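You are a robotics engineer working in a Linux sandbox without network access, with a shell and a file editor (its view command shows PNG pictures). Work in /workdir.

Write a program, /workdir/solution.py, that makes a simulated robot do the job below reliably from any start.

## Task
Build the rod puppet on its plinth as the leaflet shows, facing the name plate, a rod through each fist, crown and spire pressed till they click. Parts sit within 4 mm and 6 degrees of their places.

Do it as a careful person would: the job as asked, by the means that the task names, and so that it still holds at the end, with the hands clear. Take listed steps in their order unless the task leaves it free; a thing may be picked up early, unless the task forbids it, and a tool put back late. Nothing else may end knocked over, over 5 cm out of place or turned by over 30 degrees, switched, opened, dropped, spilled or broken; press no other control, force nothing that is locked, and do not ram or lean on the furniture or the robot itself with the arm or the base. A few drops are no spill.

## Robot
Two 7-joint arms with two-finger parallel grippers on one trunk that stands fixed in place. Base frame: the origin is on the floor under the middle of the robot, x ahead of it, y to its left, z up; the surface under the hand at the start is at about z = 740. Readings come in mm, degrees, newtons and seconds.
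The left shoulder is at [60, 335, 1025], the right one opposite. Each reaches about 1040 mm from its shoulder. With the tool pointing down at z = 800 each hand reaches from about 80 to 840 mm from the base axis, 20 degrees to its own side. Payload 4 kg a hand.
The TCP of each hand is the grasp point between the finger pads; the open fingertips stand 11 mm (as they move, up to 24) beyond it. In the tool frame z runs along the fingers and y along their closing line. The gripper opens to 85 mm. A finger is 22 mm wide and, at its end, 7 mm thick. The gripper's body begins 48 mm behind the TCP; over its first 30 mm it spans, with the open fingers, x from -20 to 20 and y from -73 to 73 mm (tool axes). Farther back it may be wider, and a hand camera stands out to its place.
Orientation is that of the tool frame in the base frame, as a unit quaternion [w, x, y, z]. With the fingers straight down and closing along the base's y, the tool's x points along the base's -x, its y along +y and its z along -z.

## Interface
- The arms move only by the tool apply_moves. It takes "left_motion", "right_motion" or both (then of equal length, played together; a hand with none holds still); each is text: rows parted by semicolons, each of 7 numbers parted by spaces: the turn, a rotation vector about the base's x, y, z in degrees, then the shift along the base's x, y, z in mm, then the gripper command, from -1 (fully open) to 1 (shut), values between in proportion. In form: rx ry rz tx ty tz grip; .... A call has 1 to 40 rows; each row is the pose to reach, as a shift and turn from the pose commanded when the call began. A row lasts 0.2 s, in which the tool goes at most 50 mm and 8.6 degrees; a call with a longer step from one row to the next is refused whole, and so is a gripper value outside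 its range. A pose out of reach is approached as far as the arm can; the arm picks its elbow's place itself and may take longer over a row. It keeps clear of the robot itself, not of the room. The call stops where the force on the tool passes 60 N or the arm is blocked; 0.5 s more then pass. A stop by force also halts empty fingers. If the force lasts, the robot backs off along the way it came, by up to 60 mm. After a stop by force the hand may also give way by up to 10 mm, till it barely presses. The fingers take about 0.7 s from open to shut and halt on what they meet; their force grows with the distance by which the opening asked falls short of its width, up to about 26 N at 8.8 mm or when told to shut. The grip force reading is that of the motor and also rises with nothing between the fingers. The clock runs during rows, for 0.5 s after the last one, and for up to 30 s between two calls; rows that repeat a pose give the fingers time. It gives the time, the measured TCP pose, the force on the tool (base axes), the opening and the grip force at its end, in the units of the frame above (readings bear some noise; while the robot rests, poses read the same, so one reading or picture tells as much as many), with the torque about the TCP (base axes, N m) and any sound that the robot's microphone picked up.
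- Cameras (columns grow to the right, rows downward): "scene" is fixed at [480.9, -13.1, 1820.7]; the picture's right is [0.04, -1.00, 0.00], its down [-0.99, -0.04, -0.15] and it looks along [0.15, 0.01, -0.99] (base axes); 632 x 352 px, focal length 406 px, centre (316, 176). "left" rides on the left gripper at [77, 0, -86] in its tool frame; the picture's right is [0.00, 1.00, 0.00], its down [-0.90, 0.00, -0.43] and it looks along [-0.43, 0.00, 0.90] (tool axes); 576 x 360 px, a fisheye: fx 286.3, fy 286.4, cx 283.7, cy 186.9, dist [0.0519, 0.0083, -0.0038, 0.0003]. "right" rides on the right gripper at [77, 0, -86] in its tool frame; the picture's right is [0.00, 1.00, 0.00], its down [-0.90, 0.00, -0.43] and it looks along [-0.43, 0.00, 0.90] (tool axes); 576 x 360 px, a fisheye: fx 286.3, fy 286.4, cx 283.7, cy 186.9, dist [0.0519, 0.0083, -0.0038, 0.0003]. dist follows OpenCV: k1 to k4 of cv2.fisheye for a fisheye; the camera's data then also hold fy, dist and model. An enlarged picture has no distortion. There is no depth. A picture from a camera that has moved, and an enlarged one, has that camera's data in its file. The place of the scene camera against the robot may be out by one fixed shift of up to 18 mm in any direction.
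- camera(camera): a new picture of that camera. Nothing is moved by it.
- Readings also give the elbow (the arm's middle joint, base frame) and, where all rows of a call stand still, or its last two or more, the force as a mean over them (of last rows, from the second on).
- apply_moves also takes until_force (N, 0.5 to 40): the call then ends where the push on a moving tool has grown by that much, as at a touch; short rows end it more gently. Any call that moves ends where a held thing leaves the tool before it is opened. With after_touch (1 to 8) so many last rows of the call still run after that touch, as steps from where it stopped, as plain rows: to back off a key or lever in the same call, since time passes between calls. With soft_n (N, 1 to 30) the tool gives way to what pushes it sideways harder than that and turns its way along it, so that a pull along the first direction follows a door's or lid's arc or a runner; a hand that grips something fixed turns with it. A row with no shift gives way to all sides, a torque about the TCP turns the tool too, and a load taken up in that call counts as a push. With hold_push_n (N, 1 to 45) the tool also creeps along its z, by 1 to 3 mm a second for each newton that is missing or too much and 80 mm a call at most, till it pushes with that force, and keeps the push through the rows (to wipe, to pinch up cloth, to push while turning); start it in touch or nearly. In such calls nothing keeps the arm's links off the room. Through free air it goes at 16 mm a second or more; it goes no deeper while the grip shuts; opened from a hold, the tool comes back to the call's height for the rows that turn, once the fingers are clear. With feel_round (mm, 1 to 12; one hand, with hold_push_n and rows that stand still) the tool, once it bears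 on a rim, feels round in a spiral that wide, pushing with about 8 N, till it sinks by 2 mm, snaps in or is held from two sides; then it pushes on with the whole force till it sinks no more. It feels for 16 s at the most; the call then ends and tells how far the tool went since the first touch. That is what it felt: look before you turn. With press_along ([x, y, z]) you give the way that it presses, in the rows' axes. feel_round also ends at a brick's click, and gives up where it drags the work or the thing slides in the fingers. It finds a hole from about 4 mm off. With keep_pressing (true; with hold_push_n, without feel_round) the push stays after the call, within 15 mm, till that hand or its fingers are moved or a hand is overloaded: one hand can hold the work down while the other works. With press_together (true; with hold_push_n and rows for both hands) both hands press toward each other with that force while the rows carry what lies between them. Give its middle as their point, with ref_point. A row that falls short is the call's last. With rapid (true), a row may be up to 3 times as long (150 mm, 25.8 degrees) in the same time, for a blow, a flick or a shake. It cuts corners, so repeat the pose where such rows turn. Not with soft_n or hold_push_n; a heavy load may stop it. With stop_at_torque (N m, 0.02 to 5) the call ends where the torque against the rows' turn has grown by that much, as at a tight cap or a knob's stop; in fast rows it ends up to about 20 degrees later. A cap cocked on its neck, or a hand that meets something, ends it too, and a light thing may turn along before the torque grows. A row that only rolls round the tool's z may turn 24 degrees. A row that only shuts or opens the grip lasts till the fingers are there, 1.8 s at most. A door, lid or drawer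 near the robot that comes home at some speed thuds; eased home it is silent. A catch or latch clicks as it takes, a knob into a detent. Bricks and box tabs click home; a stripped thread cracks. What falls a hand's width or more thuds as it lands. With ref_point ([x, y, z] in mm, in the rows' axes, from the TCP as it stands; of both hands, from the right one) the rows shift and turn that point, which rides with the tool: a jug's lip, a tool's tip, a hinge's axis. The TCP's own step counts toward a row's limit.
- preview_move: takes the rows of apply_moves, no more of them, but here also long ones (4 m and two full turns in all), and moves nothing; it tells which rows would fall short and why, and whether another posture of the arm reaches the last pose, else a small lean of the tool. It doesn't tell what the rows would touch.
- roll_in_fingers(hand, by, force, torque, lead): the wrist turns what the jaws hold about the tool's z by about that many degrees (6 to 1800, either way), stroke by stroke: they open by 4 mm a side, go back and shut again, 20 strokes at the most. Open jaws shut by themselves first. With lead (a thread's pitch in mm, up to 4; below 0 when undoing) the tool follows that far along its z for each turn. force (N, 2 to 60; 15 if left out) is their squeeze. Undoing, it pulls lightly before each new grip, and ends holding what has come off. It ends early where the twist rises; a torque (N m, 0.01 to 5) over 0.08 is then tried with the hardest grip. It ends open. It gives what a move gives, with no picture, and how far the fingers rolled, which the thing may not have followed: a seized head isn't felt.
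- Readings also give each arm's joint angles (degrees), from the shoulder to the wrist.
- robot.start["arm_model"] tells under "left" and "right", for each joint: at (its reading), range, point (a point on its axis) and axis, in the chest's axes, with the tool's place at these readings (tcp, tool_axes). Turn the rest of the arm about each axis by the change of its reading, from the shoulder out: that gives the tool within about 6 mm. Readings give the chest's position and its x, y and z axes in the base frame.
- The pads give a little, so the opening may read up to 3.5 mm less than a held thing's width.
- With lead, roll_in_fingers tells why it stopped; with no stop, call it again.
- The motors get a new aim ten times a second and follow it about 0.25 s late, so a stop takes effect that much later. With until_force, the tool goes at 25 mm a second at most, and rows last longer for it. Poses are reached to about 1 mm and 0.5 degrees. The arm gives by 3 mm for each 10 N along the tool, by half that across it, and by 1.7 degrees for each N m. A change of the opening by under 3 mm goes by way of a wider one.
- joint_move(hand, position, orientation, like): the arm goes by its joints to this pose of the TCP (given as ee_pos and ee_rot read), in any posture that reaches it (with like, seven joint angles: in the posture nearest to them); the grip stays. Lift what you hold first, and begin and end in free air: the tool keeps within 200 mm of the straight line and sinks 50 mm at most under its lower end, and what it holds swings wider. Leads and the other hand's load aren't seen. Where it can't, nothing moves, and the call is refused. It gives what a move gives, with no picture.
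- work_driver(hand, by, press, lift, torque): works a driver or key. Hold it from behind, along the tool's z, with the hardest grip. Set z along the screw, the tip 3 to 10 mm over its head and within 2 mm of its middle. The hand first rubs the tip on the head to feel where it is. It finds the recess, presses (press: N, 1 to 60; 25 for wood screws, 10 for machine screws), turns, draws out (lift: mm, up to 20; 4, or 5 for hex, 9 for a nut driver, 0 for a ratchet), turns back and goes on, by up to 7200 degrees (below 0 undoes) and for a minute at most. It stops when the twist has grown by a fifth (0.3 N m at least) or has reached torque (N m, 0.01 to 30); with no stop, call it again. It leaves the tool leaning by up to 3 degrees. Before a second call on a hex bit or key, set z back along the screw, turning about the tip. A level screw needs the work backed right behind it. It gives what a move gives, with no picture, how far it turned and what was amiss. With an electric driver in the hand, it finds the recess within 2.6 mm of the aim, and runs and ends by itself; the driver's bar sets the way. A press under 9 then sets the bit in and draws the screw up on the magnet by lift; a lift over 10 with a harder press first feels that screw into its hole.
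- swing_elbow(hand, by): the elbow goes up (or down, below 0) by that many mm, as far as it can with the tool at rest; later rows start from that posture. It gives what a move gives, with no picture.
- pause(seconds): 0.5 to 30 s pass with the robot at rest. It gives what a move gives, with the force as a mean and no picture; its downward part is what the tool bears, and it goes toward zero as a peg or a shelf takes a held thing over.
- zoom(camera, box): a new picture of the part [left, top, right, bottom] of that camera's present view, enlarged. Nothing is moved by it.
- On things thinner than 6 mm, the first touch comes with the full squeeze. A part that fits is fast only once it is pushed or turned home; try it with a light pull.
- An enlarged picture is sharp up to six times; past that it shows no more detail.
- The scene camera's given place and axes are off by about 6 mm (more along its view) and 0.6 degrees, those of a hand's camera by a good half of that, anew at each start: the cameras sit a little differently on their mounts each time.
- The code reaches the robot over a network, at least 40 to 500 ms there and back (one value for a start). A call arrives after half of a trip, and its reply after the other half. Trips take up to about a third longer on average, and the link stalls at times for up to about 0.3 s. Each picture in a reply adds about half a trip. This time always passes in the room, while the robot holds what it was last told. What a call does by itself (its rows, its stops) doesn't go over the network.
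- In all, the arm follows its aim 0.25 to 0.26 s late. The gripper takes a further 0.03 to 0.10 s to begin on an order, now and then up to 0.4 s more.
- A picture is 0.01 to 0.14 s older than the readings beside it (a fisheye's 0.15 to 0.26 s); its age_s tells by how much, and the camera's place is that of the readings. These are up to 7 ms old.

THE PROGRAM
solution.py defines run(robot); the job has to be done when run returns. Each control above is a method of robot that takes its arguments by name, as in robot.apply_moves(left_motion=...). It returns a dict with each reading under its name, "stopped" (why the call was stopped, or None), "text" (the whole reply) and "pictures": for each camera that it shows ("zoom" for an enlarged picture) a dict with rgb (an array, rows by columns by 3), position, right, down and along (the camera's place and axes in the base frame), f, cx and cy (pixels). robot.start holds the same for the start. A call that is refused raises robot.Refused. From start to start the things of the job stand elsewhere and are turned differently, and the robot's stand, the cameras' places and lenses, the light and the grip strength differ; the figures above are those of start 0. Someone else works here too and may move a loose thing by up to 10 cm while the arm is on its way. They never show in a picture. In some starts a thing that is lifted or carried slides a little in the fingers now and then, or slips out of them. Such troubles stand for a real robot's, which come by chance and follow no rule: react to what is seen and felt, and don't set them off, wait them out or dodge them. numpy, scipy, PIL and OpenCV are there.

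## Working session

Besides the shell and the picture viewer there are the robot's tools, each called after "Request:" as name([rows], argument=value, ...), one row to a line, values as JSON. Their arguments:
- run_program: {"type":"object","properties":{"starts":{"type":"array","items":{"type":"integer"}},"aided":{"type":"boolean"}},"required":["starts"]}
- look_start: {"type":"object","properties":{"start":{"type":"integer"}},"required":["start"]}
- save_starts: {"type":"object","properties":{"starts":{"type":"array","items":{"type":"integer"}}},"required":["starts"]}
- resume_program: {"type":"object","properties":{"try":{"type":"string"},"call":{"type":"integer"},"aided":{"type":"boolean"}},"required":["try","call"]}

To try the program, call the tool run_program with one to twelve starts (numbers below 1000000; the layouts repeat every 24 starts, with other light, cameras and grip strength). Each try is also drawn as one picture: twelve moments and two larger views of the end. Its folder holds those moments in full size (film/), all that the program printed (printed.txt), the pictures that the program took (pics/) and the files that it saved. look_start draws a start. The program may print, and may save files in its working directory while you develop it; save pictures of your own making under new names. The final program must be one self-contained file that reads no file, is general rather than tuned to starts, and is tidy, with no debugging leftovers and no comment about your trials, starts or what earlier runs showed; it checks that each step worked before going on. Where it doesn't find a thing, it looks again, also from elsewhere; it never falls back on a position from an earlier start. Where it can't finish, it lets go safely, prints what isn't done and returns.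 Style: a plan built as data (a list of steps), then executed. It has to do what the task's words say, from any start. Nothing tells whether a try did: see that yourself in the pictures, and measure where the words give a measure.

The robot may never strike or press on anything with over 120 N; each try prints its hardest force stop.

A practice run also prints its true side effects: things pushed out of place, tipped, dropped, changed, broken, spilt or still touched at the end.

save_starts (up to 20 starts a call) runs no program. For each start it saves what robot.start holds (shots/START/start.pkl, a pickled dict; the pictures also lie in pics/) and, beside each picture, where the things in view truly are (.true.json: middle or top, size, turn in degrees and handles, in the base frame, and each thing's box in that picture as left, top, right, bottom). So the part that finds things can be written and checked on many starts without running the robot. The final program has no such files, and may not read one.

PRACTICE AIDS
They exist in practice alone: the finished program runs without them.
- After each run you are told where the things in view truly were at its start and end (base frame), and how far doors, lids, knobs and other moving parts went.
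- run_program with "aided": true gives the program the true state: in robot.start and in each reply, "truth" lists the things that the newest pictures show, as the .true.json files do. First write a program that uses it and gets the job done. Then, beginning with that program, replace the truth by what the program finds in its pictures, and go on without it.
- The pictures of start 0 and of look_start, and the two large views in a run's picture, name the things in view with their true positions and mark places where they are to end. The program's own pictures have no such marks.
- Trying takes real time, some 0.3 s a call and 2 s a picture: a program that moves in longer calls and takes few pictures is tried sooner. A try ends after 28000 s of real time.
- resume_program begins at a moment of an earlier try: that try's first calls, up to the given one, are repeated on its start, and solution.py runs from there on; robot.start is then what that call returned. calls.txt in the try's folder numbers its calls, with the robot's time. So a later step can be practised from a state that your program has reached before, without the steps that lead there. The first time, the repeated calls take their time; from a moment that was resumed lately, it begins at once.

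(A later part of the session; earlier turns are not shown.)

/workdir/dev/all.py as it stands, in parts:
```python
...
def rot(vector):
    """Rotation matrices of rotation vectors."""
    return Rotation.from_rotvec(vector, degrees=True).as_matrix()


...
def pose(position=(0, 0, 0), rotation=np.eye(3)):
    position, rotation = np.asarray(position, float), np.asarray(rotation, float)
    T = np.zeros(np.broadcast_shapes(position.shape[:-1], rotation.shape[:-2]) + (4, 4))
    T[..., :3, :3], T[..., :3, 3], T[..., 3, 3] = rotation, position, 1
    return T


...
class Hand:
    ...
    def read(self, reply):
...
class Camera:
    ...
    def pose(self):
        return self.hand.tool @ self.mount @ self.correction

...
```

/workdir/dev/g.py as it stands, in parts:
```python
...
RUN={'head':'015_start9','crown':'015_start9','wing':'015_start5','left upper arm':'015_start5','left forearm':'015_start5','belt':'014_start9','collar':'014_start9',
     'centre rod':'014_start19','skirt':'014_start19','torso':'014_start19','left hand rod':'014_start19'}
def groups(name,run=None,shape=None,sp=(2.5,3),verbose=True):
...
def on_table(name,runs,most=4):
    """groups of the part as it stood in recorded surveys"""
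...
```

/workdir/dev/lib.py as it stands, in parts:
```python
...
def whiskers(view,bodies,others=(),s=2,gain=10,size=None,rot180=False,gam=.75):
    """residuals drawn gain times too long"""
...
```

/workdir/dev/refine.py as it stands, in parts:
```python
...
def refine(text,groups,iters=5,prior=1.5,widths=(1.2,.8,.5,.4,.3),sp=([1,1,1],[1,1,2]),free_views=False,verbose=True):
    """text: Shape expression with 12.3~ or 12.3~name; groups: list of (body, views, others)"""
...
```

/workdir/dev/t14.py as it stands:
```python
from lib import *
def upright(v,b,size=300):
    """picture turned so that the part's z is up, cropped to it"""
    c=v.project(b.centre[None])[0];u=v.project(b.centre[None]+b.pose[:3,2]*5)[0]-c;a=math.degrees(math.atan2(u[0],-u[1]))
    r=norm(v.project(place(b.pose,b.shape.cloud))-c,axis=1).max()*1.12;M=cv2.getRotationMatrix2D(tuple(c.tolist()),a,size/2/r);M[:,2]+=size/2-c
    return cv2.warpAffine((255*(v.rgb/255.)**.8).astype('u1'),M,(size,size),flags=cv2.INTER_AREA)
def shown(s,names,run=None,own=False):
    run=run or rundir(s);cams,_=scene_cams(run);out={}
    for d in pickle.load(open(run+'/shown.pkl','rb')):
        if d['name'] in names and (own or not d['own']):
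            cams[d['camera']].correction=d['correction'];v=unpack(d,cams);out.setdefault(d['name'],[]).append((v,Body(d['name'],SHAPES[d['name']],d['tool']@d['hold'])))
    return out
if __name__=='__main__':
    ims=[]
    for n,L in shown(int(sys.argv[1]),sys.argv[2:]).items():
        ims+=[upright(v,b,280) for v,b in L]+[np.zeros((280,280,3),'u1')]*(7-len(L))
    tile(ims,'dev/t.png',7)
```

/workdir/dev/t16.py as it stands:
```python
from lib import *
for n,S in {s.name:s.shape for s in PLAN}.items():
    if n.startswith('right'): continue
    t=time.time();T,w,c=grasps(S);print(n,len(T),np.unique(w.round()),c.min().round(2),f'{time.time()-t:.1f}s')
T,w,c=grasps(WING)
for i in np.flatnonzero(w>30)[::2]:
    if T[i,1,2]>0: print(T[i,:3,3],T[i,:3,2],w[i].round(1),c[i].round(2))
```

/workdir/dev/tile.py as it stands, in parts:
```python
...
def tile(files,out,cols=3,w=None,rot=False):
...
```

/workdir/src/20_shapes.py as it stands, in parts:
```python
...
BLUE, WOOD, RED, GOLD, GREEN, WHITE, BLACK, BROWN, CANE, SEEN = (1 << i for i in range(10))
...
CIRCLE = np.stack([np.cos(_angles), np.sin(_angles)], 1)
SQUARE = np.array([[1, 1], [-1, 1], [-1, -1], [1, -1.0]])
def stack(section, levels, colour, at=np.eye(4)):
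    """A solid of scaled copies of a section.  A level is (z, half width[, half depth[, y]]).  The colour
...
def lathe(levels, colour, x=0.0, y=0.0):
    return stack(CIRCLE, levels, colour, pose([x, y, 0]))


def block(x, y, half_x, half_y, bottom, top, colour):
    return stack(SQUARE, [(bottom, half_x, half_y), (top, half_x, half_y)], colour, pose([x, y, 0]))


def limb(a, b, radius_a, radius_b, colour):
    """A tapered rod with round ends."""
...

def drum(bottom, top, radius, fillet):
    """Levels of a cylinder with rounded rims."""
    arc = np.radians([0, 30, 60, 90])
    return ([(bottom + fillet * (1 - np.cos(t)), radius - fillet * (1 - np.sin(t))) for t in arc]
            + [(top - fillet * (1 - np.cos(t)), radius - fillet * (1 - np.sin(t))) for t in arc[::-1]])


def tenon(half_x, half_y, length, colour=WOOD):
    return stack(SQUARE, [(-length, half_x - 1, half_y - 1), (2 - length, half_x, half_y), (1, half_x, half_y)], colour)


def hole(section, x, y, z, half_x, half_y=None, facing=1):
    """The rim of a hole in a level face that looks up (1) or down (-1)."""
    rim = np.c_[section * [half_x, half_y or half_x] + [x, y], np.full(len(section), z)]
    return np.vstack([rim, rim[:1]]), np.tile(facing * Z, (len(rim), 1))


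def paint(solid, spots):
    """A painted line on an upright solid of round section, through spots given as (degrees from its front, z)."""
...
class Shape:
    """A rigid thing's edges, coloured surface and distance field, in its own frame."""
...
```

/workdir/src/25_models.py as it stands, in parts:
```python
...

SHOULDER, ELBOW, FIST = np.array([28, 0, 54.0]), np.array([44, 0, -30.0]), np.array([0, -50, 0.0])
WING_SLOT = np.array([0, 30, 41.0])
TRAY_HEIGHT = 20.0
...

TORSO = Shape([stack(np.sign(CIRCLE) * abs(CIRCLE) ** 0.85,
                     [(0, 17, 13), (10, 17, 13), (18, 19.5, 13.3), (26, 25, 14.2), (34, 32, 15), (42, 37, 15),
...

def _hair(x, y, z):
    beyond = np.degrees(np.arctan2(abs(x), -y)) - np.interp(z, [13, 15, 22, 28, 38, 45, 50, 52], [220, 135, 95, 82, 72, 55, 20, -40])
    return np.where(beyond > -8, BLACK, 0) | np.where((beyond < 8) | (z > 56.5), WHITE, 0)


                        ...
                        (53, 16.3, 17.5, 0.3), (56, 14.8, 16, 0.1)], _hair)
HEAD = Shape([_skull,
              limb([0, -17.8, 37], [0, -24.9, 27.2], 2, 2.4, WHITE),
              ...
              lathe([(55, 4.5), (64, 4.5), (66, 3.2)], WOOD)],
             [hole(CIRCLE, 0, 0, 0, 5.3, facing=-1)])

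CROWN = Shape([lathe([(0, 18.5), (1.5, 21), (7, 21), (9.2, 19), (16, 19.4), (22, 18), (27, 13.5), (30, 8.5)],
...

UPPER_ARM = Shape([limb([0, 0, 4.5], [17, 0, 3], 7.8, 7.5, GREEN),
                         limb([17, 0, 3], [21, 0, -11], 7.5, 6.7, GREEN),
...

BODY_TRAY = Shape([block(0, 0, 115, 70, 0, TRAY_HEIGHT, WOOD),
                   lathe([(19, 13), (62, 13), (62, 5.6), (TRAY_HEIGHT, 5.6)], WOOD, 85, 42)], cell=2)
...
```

View /workdir/dev/t.png

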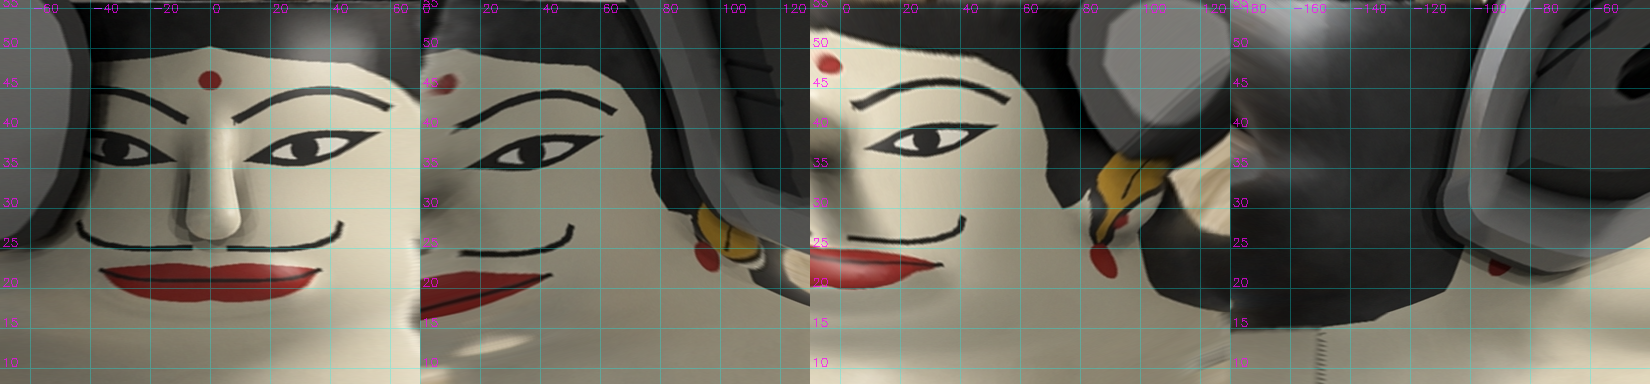

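View /workdir/dev/t2.png

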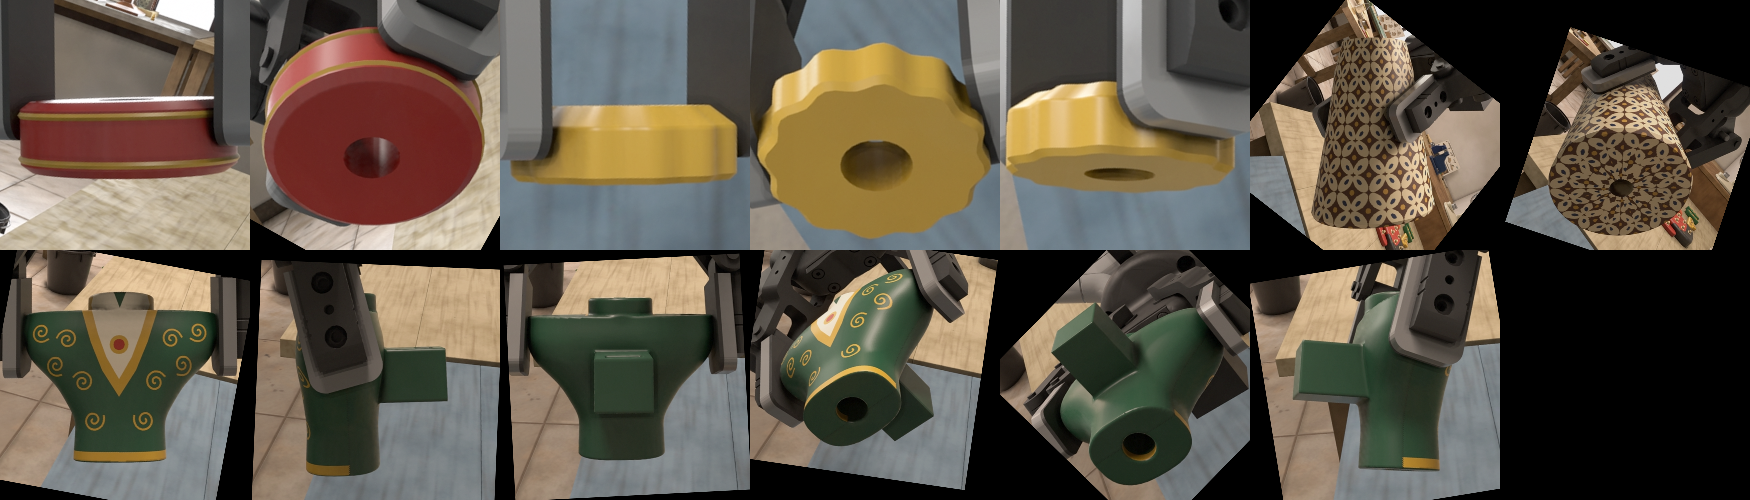

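```bash
cd /workdir; python3 - <<'E'
p='src/25_models.py';s=open(p).read()
s=s.replace('''             [hole(CIRCLE, 0, 0, 0, 5.3, facing=-1)])
''','''             [hole(CIRCLE, 0, 0, 0, 5.3, facing=-1),
              *(paint(_skull, np.multiply(line, [side, 1])) for side in (-1, 1) for line in _features)])
''')
s=s.replace('''HEAD = Shape(''','''_features = [[(0, 50.2), (25, 48.5), (47, 48), (60, 45.5), (68, 41), (72, 33), (76, 30)],
             [(102, 27), (107, 20), (132, 16), (180, 15)],
             [(11, 36), (21, 38.3), (32, 39.4), (57, 39.6), (42, 36.3), (27, 35.2), (11, 36)],
             [(0, 22.8), (15, 23), (36, 22.4), (28, 20), (15, 18.6), (0, 18.4)]]
HEAD = Shape(''')
s=s.replace("np.interp(z, [13, 15, 22, 28, 38, 45, 50, 52], [220, 135, 95, 82, 72, 55, 20, -40])","np.interp(z, [14, 16, 20, 30, 42, 48, 52], [220, 132, 107, 85, 68, 47, -40])")
open(p,'w').write(s)
E
cat > dev/t.py <<'E'
from g import *
G=groups('head',sp=(2.5,5))
R=dict(free_views=True,verbose=False,iters=6,widths=(1.3,1,.8,.6,.5,.4),sp=([1,1,1],[2,2,3]))
T=['015_start5','015_start9']
G=groups('left upper arm')+groups('left upper arm','014_start19',verbose=False)
refine('''Shape([limb([0~, 0, 4.5~], [17~a, 0, 3~b], 7.8~, 7.5~c, GREEN),
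  limb([17~a, 0, 3~b], [21~, 0, -11], 7.5~c, 6.7~, GREEN),
  stack(CIRCLE, drum(-3~, 3~, 7.8~, 1), GOLD, pose([22.2~, 0, -14], rot(Y*-8~))),
  limb([22.5~, 0, -17], [28~d, 0, -38~e], 6.3~, 6~f, WHITE),
  limb([28~d, 0, -38~e], [38, 0, -38~], 6~f, 5.7~, WHITE),
  lathe(drum(-46~m, -30~t, 8.5~, 1.5~), WHITE, x=44~x),
  tenon(3~w, 3~w, 14)],
  [hole(SQUARE, 44~x,0,-30~t, 3.4~h), hole(SQUARE, 44~x,0,-46~m, 3.4~h, facing=-1)])''',G,**R)
ims=[whiskers(V[0],[b],(),2,size=310,gain=5) for b,V,_ in G[:6]]
G=groups('left forearm')+groups('left forearm','014_start19',verbose=False)
refine('''Shape([lathe(drum(0~, 13~, 8~, 1.5~), WHITE),
  limb([0, -2, 6.5~], [0, -40, 6.5~], 6.4~, 5~, WHITE),
  stack(CIRCLE, drum(33~, 38.5~, 6.4~, 1), GOLD, pose([0, 0, 6.5~], rot(X * 90))),
  lathe(drum(1.5~b, 11.5~t, 9~, 2~), WHITE, y=-50~y),
  *(limb([x*4~p, -58, 7.5~z], [x*4~q, -64.5~l+abs(x)*1~k, 9~w], 2~r, 1.5~s, WHITE) for x in (-1.2,-.4,.4,1.2)),
  tenon(3~v, 3~v, 14)],
  [hole(CIRCLE, 0,-50~y, 11.5~t, 5.2~h),hole(CIRCLE, 0,-50~y, 1.5~b, 5.2~h,facing=-1)])''',G,**R)
ims+=[whiskers(V[0],[b],(),2,size=310,gain=5) for b,V,_ in G[:6]]
tile(ims,'dev/t.png',6)
E
python3 dev/t.py | cut -c1-200
```

```text
head m=0.82 L=689 tool-frame shift [ 0.65 -1.11 -2.37] turn [-3.69 -0.43 -1.33] eye [-93.   1.] slack [ 0.1  1.1 -0.7] [0.  0.1 1.3]
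head m=0.66 L=587 tool-frame shift [ 0.99 -1.31 -3.4 ] turn [-13.96  -0.11  -1.07] eye [-9. 21.] slack [ 0.5 -0.1 -0.3] [-0.   0.5  0.5]
head m=0.71 L=589 tool-frame shift [ 0.23 -0.21 -2.4 ] turn [-15.98  -0.91  -8.69] eye [80. 12.] slack [ 2.3 -0.5 -0.3] [1.6 0.2 0.9]
head m=0.78 L=703 tool-frame shift [ 2.62 -0.13 -2.07] turn [-15.94  -0.82 -10.88] eye [-50. -43.] slack [-1.2 -0.6 -0.2] [0.4 0.  0. ]
head m=0.65 L=619 tool-frame shift [ 0.43 -0.3  -1.74] turn [-16.76  -1.39 -10.97] eye [104. -65.] slack [ 1.2 -2.3  0.9] [1.5 0.4 1.1]
head m=0.80 L=612 tool-frame shift [ 0.45  0.18 -2.84] turn [-16.8   -1.02 -11.15] eye [161. -28.] slack [ 0.1 -0.3  0.9] [0.9 0.3 0.5]
left upper arm m=0.77 L=485 tool-frame shift [-0.21  1.14  0.8 ] turn [1.68 1.2  1.41] eye [-97.  10.] slack [ 0.1 -0.6 -0.4] [-0.4 -1.   0.3]
left upper arm m=0.80 L=425 tool-frame shift [-0.33  3.92  0.58] turn [-2.79 -0.91  5.38] eye [9. 0.] slack [ 0.1 -0.6 -0.7] [-0.2 -0.2  0.6]
left upper arm m=0.81 L=503 tool-frame shift [1.66 3.67 1.38] turn [-8.21  1.68  5.07] eye [91. 28.] slack [ 0.7 -0.5  0.2] [-0.6 -0.4  0.3]
left upper arm m=0.82 L=468 tool-frame shift [0.92 5.22 2.16] turn [-9.22  1.78  5.45] eye [-20. -59.] slack [-0.3  0.1  0.1] [-0.2 -0.2 -0.3]
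left upper arm m=0.61 L=528 tool-frame shift [1.57 4.89 1.41] turn [-8.33  1.45  5.1 ] eye [137. -55.] slack [-0.   0.2 -0. ] [ 0.2 -0.3  0. ]
left upper arm m=0.72 L=456 tool-frame shift [-0.11  3.53  2.96] turn [-8.88  1.56  5.58] eye [174.  -6.] slack [ 0.7  0.2 -0.3] [-0.4 -0.7 -0.5]
Shape([limb([-0, 0, 4.9], [17.2, 0, 4.4], 8, 7, GREEN),
  limb([17.2, 0, 4.4], [21.7, 0, -11], 7, 6.2, GREEN),
  stack(CIRCLE, drum(-3.1, 3, 7.7, 1), GOLD, pose([22.3, 0, -14], rot(Y*-2))),
  limb([23.2, 0, -17], [28.1, 0, -37.6], 6, 6.1, WHITE),
  limb([28.1, 0, -37.6], [38, 0, -37.7], 6.1, 5.4, WHITE),
  lathe(drum(-44.7, -29.8, 8.5, 1.3), WHITE, x=44.1),
  tenon(3, 3, 14)],
  [hole(SQUARE, 44.1,0,-29.8, 3.4), hole(SQUARE, 44.1,0,-44.7, 3.4, facing=-1)])
  unsure: [(15, np.float64(-2.0), np.float64(0.8))] size [60.52 17.   57.6 ]
left forearm m=0.79 L=329 tool-frame shift [0.42 1.08 0.37] turn [ 0.31  0.59 -0.12] eye [-94.  -4.] slack [ 0.8 -0.8  0.5] [-0.3 -1.   0.2]
left forearm m=0.86 L=347 tool-frame shift [ 0.28 -0.23  0.18] turn [ 0.75  0.99 -0.41] eye [ 6. -2.] slack [ 1.3 -0.4  0.8] [-0.7 -1.1  0.4]
left forearm m=0.88 L=318 tool-frame shift [-0.01 -0.31  0.35] turn [0.84 1.07 0.01] eye [88. 15.] slack [ 1.3 -0.4 -0.5] [-0.9 -0.9  0.7]
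left forearm m=0.69 L=381 tool-frame shift [ 0.78 -3.09  0.72] turn [-2.01 -0.06 -6.49] eye [-48. -58.] slack [ 0.3 -0.2  0.8] [ 0.4 -0.7  0.2]
left forearm m=0.58 L=394 tool-frame shift [ 0.69 -2.67  1.82] turn [-1.97 -0.5  -7.04] eye [125. -57.] slack [-0.   0.4  0.5] [ 0.1 -0.6 -0. ]
left forearm m=0.79 L=333 tool-frame shift [ 0.37 -5.32  1.04] turn [ -3.23  -0.48 -10.39] eye [24. 39.] slack [1.  0.4 0.8] [-0.5 -0.1  0.8]
left forearm m=0.84 L=367 tool-frame shift [-0.75 -3.84  1.44] turn [ -1.4   -0.6  -10.85] eye [175.  -7.] slack [ 1.  -0.7  0.1] [-0.2 -1.   0.4]
Shape([lathe(drum(-0.2, 12.8, 8, 2.1), WHITE),
  limb([0, -2, 6.4], [0, -40, 6.4], 6.3, 4.7, WHITE),
  stack(CIRCLE, drum(32.9, 38.6, 6.2, 1), GOLD, pose([0, 0, 6.4], rot(X * 90))),
  lathe(drum(1.5, 11.4, 9, 2.3), WHITE, y=-49.8),
  *(limb([x*3.9, -58, 7.1], [x*4.4, -66.6+abs(x)*3.7, 8.9], 2, 1.5, WHITE) for x in (-1.2,-.4,.4,1.2)),
  tenon(3, 3, 14)],
  [hole(CIRCLE, 0,-49.8, 11.4, 5.2),hole(CIRCLE, 0,-49.8, 1.5, 5.2,facing=-1)])
  unsure: [] size [18.   74.62 26.8 ]
```

View /workdir/dev/t.png

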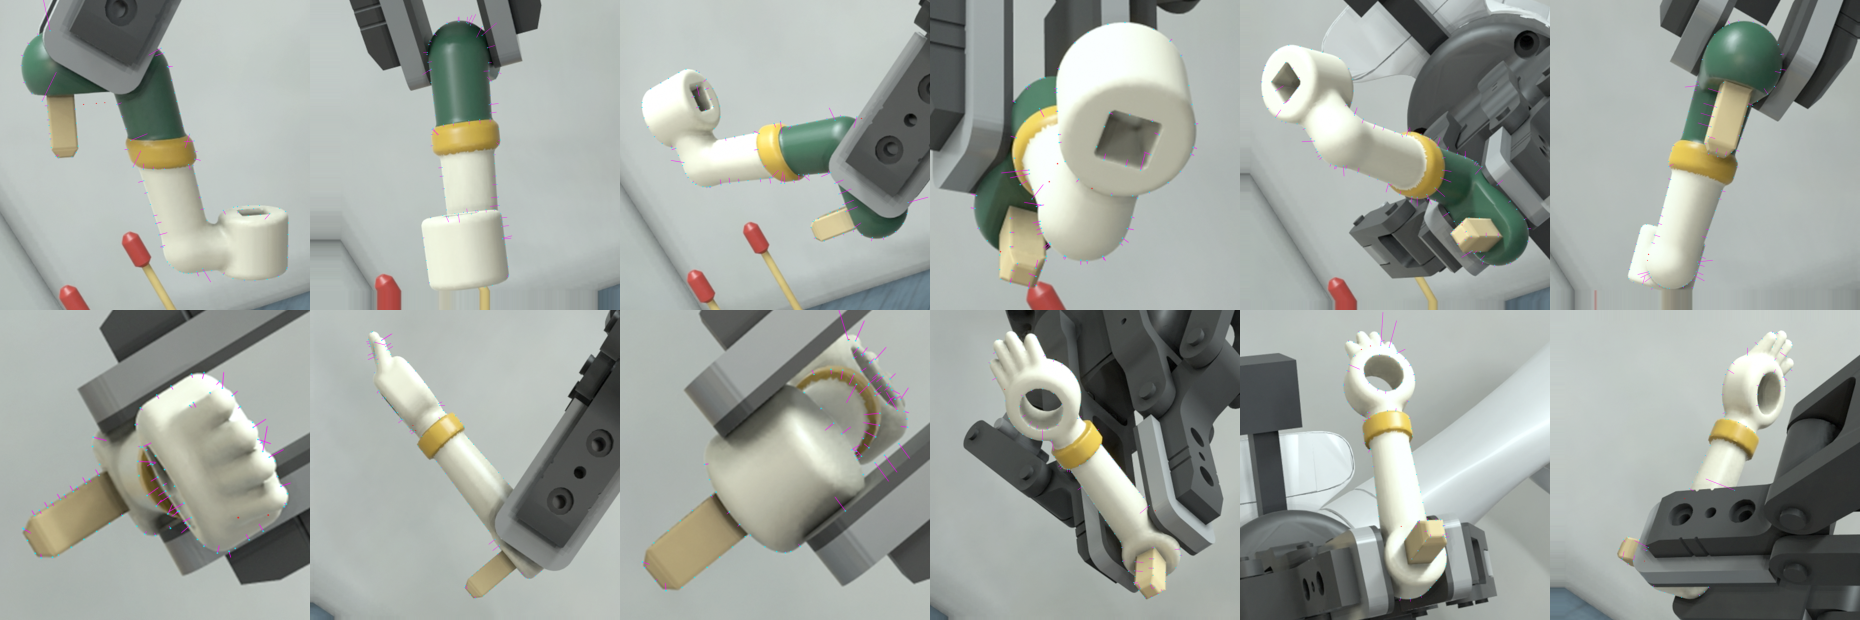

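```bash
cd /workdir; python3 - <<'E'
p='src/25_models.py';s=open(p).read()
a=s.index('UPPER_ARM = Shape');b=s.index('BODY_TRAY = ')
s=s[:a]+'''UPPER_ARM = Shape([(np.maximum(limb([0, 0, 4.8], [17.2, 0, 4.4], 7.8, 7, GREEN)[0], [-99, -99, 0]), np.full((11, 24), GREEN)),
                   limb([17.2, 0, 4.4], [21.7, 0, -11], 7, 6.2, GREEN),
                   lathe(drum(-17, -11, 7.7, 1), GOLD, x=22.3),
                   limb([23.2, 0, -17], [28.1, 0, -37.7], 6, 6.1, WHITE),
                   limb([28.1, 0, -37.7], [38, 0, -37.7], 6.1, 5.4, WHITE),
                   lathe(drum(ELBOW[2] - 15, ELBOW[2], 8.5, 1.3), WHITE, x=ELBOW[0]),
                   tenon(3, 3, 14)],
                  [hole(SQUARE, *ELBOW, 3.4), hole(SQUARE, *ELBOW - 15 * Z, 3.4, facing=-1)])

FOREARM = Shape([lathe(drum(0, 13, 8, 2), WHITE),
                 limb([0, -2, 6.5], [0, -40, 6.5], 6.3, 4.7, WHITE),
                 stack(CIRCLE, drum(33, 38.7, 6.2, 1), GOLD, pose([0, 0, 6.5], rot(X * 90))),
                 lathe(drum(1.5, 11.5, 9, 2.3), WHITE, y=FIST[1]),
                 *(limb([3.9 * k, -58, 7.2], [4.4 * k, 3.7 * abs(k) - 66.5, 9], 2, 1.5, WHITE) for k in (-1.2, -0.4, 0.4, 1.2)),
                 tenon(3, 3, 14)],
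                [hole(CIRCLE, *FIST + 11.5 * Z, 5.2), hole(CIRCLE, *FIST + 1.5 * Z, 5.2, facing=-1)])

'''+s[b:]
s=s.replace("(np.maximum(limb([0, 0, 4.8], [17.2, 0, 4.4], 7.8, 7, GREEN)[0], [-99, -99, 0]), np.full((11, 24), GREEN))","flat_below(limb([0, 0, 4.8], [17.2, 0, 4.4], 7.8, 7, GREEN))")
open(p,'w').write(s)
p='src/20_shapes.py';s=open(p).read()
s=s.replace("def drum(",'''def flat_below(solid):
    return np.maximum(solid[0], [-np.inf, -np.inf, 0]), solid[1]


def drum(''')
open(p,'w').write(s)
E
cat > dev/t.py <<'E'
from g import *
R=dict(free_views=True,verbose=False,iters=6,widths=(1.3,1,.8,.6,.5,.4),sp=([1,1,1],[2,2,3]))
T=['015_start5','015_start9']
import io
def short(name,run=None):
    f=io.StringIO()
    with contextlib.redirect_stdout(f): G=groups(name,run)
    print(name,*[l.split('turn ')[1].split(' eye')[0].replace('  ',' ')+l.split('m=')[1][:4] for l in f.getvalue().splitlines()]);return G
short('left upper arm','014_start19');short('left forearm','014_start19')
G=short('torso');G2=on_table('torso',T)
refine('''Shape([stack(np.sign(CIRCLE) * abs(CIRCLE) ** 0.85~,
 [(0, 16.4~, 12.4~), (0.7, 17~a, 13~b), (8, 17~, 13~), (16, 18.7~, 13.3~), (23, 22.5~, 14~), (29, 27.5~, 14.5~), (35, 32.6~, 15~), (42, 37~, 15~),
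 (48, 38~, 14~), (52.5, 37.3~, 12.8~), (54~s, 36~, 11.8~)], [GREEN|GOLD] * 2+[GREEN]*2 + [GREEN | WHITE | GOLD] * 6),
 stack(CIRCLE,[(53, 13~c,11~d), (59, 13~c,11~d), (60~t, 12~,10~)], GREEN | WHITE),
 stack(SQUARE,[(20~,10~e,13.5~f),(41~g,10~e,13.5~f)],GREEN,pose([0,23.5~,0]))],
 [hole(CIRCLE, 0, 0, 60~t, 5.6~h), hole(CIRCLE, 0, 0, 0, 5.6~h, facing=-1), hole(SQUARE, 0,30~,41~g, 6.4~, 3.2~),
 hole(SQUARE, 28~x,0,54~s, 3.4~q), hole(SQUARE, -(28~x),0,54~s, 3.4~q)])''',G+G2,**R)
ims=[whiskers(V[0],[b],(),2,size=310,gain=5) for b,V,_ in G[:4]]+[whiskers(G[0][1][1],[G[0][0]],(),2,size=310,gain=5),whiskers(G2[0][1][0],[G2[0][0]],(),3,size=310,gain=5)]
G=short('wing');G2=on_table('wing',T)
refine('''Shape([stack(np.vstack([h:=np.array([(12~, 0), (22~, 4), (30~,11), (36~, 19), (41~,29), (44~, 39), (45~, 49), (44~,53.5~), (41.5, 55.5~), (37~, 56~), (33.5~, 59.5~), (32~, 63), (31.5~, 68),
 (29, 70.5~), (24, 70.5~), (18~, 73), (14~,78), (8~, 86)]),[0,92~],h[::-1]*[-1,1]])-[0,40],[(-4~t, 0.975), (-3.6, 0.993), (-2.8, 1), (2.8, 1), (3.6, 0.993), (-(-4~t), 0.975)],
 [GOLD | RED | GREEN]+[GOLD] * 3 + [GOLD | RED | GREEN], pose([0, 0, 40], rot(X * 90))), stack(SQUARE, [(-14~, 5~, 1.5~), (-12~, 6~a, 2.5~b), (1, 6~a, 2.5~b)], WOOD)])''',G+G2,**R)
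ims+=[whiskers(V[0],[b],(),2,size=310,gain=5) for b,V,_ in G[:6]]
tile(ims,'dev/t.png',6)
E
python3 dev/t.py | cut -c1-260
```

```text
left upper arm [-0.86 0.76 0.11]0.64 [-0.01 -0.27 -0.34]0.81 [-0.05 0.79 -0.08]0.78 [-0.42 0.73 -0.27]0.83 [-1.42 0.98 -1.15]0.79 [-0.29 0.75 -0.12]0.86
left forearm [ 0.99 -1.7 -1.8 ]0.79 [ 0.54 -1.61 -1.78]0.86 [ 1.48 -1.6 -1.8 ]0.92 [ 0.56 -1.99 -1.79]0.79 [ 1.2 -1.79 -1.83]0.69 [ 0.63 -1.47 -1.83]0.81 [ 1.04 -1.61 -1.96]0.87
torso [ 2.17 -0.03 2.37]0.62 [0.5 0.29 3.58]0.63 [-0.16 0.04 0.03]0.61 [ 0.92 -0.32 1.71]0.51 [ 0.03 0.91 -0.03]0.62 [-0.13 1.85 1.08]0.65
Shape([stack(np.sign(CIRCLE) * abs(CIRCLE) ** 0.8,
 [(0, 17, 12.9), (0.7, 16.9, 12.9), (8, 16.5, 12.6), (16, 17.7, 12.7), (23, 22.1, 13.7), (29, 27.3, 14.5), (35, 34, 15.1), (42, 37.2, 15.3),
 (48, 37, 14.3), (52.5, 36.8, 13.1), (52.8, 36.8, 12.7)], [GREEN|GOLD] * 2+[GREEN]*2 + [GREEN | WHITE | GOLD] * 6),
 stack(CIRCLE,[(53, 13,12.7), (59, 13,12.7), (59.6, 12.6,12.4)], GREEN | WHITE),
 stack(SQUARE,[(21.9,10,13.4),(39.5,10,13.4)],GREEN,pose([0,23.4,0]))],
 [hole(CIRCLE, 0, 0, 59.6, 5.4), hole(CIRCLE, 0, 0, 0, 5.4, facing=-1), hole(SQUARE, 0,29.9,39.5, 6.5, 3.2),
 hole(SQUARE, 27.9,0,52.8, 3.4), hole(SQUARE, -(27.9),0,52.8, 3.4)])
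  unsure: [('f', np.float64(13.4), np.float64(1.1)), (37, np.float64(23.4), np.float64(1.1))] size [74.4 52.1 59.6]
wing [-0.44 1.26 0.35]0.72 [-2.19 -0.72 -0.07]0.54 [-0.37 2.4 -4.01]0.65 [-0.12 2.01 -0.9 ]0.68 [0.17 0.82 0.82]0.67 [-0.89 1.43 -0.41]0.63
Shape([stack(np.vstack([h:=np.array([(13.5, 0), (20.6, 4), (29.4,11), (35.3, 19), (40.9,29), (44.5, 39), (45.4, 49), (43.5,52.4), (41.5, 53.2), (35.8, 53.7), (33.4, 58.4), (33, 63), (31.1, 68),
 (29, 68.9), (24, 67.5), (16.3, 73), (13.3,78), (6.7, 86)]),[0,92.5],h[::-1]*[-1,1]])-[0,40],[(-3.8, 0.975), (-3.6, 0.993), (-2.8, 1), (2.8, 1), (3.6, 0.993), (-(-3.8), 0.975)],
 [GOLD | RED | GREEN]+[GOLD] * 3 + [GOLD | RED | GREEN], pose([0, 0, 40], rot(X * 90))), stack(SQUARE, [(-14, 4.8, 1.3), (-11.6, 6, 2.4), (1, 6, 2.4)], WOOD)])
  unsure: [(13, np.float64(58.4), np.float64(0.5))] size [ 90.8   7.6 106.5]
```

View /workdir/dev/t.png

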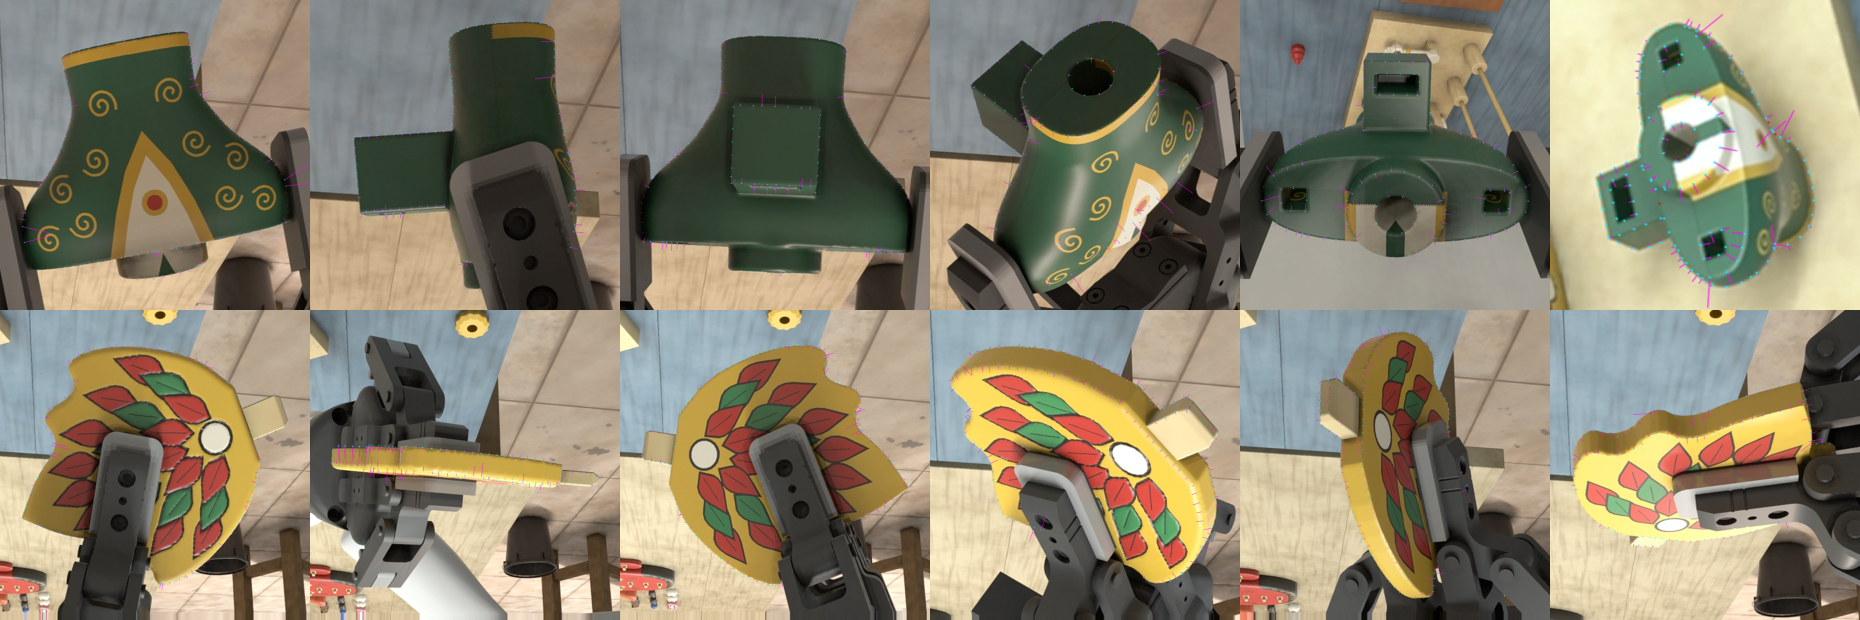

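```bash
cd /workdir; python3 - <<'E'
p='src/25_models.py';s=open(p).read()
a=s.index('TORSO = Shape');b=s.index('def _hair')
s=s[:a]+'''TORSO = Shape([stack(np.sign(CIRCLE) * abs(CIRCLE) ** 0.82,
                     [(0, 17, 13), (8, 16.7, 12.7), (16, 17.8, 12.8), (23, 22.1, 13.7), (29, 27.4, 14.5), (35, 33.9, 15.1),
                      (42, 37.6, 15.3), (48, 37.8, 14.4), (52.5, 37.1, 13.2), (SHOULDER[2], 36.5, 12.6)],
                     lambda x, y, z: np.where((y < 0) & (z - 2 * abs(x) > 22), GREEN | WHITE | GOLD, GREEN)),
               lathe([(52, 13), (59.3, 13), (60, 12.5)], GREEN | WHITE),
               block(0, 23.5, 10, 13.5, 22, WING_SLOT[2], GREEN)],
              [hole(CIRCLE, 0, 0, 60, 5.4), hole(CIRCLE, 0, 0, 0, 5.4, facing=-1), hole(SQUARE, *WING_SLOT, 6.5, 3.2),
               hole(SQUARE, *SHOULDER, 3.4), hole(SQUARE, *SHOULDER * [-1, 1, 1], 3.4)])

_wing_half = np.array([(13.4, 0), (20.6, 4), (29.3, 11), (35.2, 19), (40.7, 29), (44.3, 39), (45.1, 49), (43.5, 52.3),
                       (41.3, 53.3), (36, 54), (33.4, 58.4), (32.7, 63), (31, 68), (29, 68.9), (24, 68), (16.5, 73),
                       (13.3, 78), (6.7, 86)])
WING = Shape([stack(np.vstack([_wing_half, [0, 92.3], _wing_half[::-1] * [-1, 1]]) - [0, 40],
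                    [(-4, 0.975), (-3.7, 0.993), (-2.9, 1), (2.9, 1), (3.7, 0.993), (4, 0.975)],
                    [GOLD | RED | GREEN] + [GOLD] * 3 + [GOLD | RED | GREEN], pose([0, 0, 40], rot(X * 90))),
              tenon(6, 2.5, 14)])


'''+s[b:]
s=s.replace("np.array([28, 0, 54.0])","np.array([28, 0, 53.2])").replace("np.array([0, 30, 41.0])","np.array([0, 30, 39.8])")
open(p,'w').write(s)
E
cat > dev/t.py <<'E'
from g import *
R=dict(free_views=True,verbose=False,iters=6,widths=(1.3,1,.8,.6,.5,.4),sp=([1,1,1],[2,2,3]))
T=['015_start5','015_start9'];ims=[]
def do(name,text,show):
    G=groups(name,verbose=False) if name in RUN else [];G2=on_table(name,T+['014_start9','014_start19']*(name=='spire'))
    refine(text,G+G2,**R)
    for i,k in show: b,V,O=(G+G2)[i];ims.append(whiskers(V[k],[b],(),3,size=310,gain=5))
do('belt','Shape([lathe([(0, 19~a), (2~, 21~r), (12~, 21~r), (14, 19~a)], RED)],[hole(CIRCLE, 0, 0, 14, 5.6~h), hole(CIRCLE, 0, 0, 0, 5.6~h, facing=-1)])',[(0,0),(3,0),(0,1)])
do('collar','Shape([lathe([(0, 16~), (0.7, 16.7~r), (8~, 16.7~r), (11, 13~)], GOLD)],[hole(CIRCLE, 0, 0, 11, 5.6~h), hole(CIRCLE, 0, 0, 0, 5.6~h, facing=-1)])',[(0,0),(3,0),(0,1)])
do('skirt','Shape([lathe([(0, 33~), (2~, 34~), (30,30~),(60,25.7~),(93~, 21~), (95, 20~)], WHITE | WOOD | CANE | BROWN)],[hole(CIRCLE, 0, 0, 95, 5.6~h), hole(CIRCLE, 0, 0, 0, 5.6~h, facing=-1)])',[(0,0),(0,1)])
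do('left hand rod','Shape([lathe([(0, 1.8~), (3~, 3~r), (181, 3~r)], CANE),lathe([(179~, 4~), (181~, 6.5~k), (196~, 6.5~k), (199, 5~), (201, 2~)], RED)])',[(0,0)])
do('centre rod','Shape([lathe([(0, 3.4~c), (3~, 4.9~r), (221~, 4.9~r), (224, 3.4~c)], CANE)])',[])
do('spire','Shape([lathe([(0, 9~a), (9~, 9~a), (12~, 6~), (17~, 7.3~), (23~, 3.5~), (25~, 4.4~), (32, 1.1~)], RED)])',[(0,0),(1,0),(3,0)])
tile(ims,'dev/t.png',6)
E
python3 dev/t.py | cut -c1-260
```

```text
Shape([lathe([(0, 19.2), (2.9, 21.2), (12, 21.2), (14, 19.2)], RED)],[hole(CIRCLE, 0, 0, 14, 5.4), hole(CIRCLE, 0, 0, 0, 5.4, facing=-1)])
  unsure: [] size [42.4 42.4 14. ]
Shape([lathe([(0, 16.5), (0.7, 17.1), (7.9, 17.1), (11, 13.2)], GOLD)],[hole(CIRCLE, 0, 0, 11, 5.5), hole(CIRCLE, 0, 0, 0, 5.5, facing=-1)])
  unsure: [] size [34.2 34.2 11. ]
Shape([lathe([(0, 33), (1.9, 34), (30,29.4),(60,25),(90.4, 20.4), (95, 19.3)], WHITE | WOOD | CANE | BROWN)],[hole(CIRCLE, 0, 0, 95, 5.6), hole(CIRCLE, 0, 0, 0, 5.6, facing=-1)])
  unsure: [(5, np.float64(90.4), np.float64(1.1))] size [68. 68. 95.]
Shape([lathe([(0, 1.5), (3.2, 2.9), (181, 2.9)], CANE),lathe([(177.4, 4.2), (179.2, 6.4), (196.7, 6.4), (199, 5), (201, 2.9)], RED)])
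  unsure: [(1, np.float64(3.2), np.float64(0.4)), (4, np.float64(177.4), np.float64(0.6)), (5, np.float64(4.2), np.float64(0.8))] size [ 12.8  12.8 201. ]
Shape([lathe([(0, 3.4), (3, 4.9), (220.3, 4.9), (224, 3.4)], CANE)])
  unsure: [(1, np.float64(3.0), np.float64(0.4)), (3, np.float64(220.3), np.float64(0.4))] size [  9.8   9.8 224. ]
Shape([lathe([(0, 8.8), (9.9, 8.8), (12.5, 6.4), (16.9, 7.5), (24.7, 4.3), (25, 4.5), (32, 1.1)], RED)])
  unsure: [(1, np.float64(9.9), np.float64(0.7)), (3, np.float64(12.5), np.float64(1.0)), (5, np.float64(16.9), np.float64(0.5)), (7, np.float64(24.7), np.float64(0.8)), (9, np.float64(25.0), np.float64(0.5))] size [17.6 17.6 32. ]
```

View /workdir/dev/t.png

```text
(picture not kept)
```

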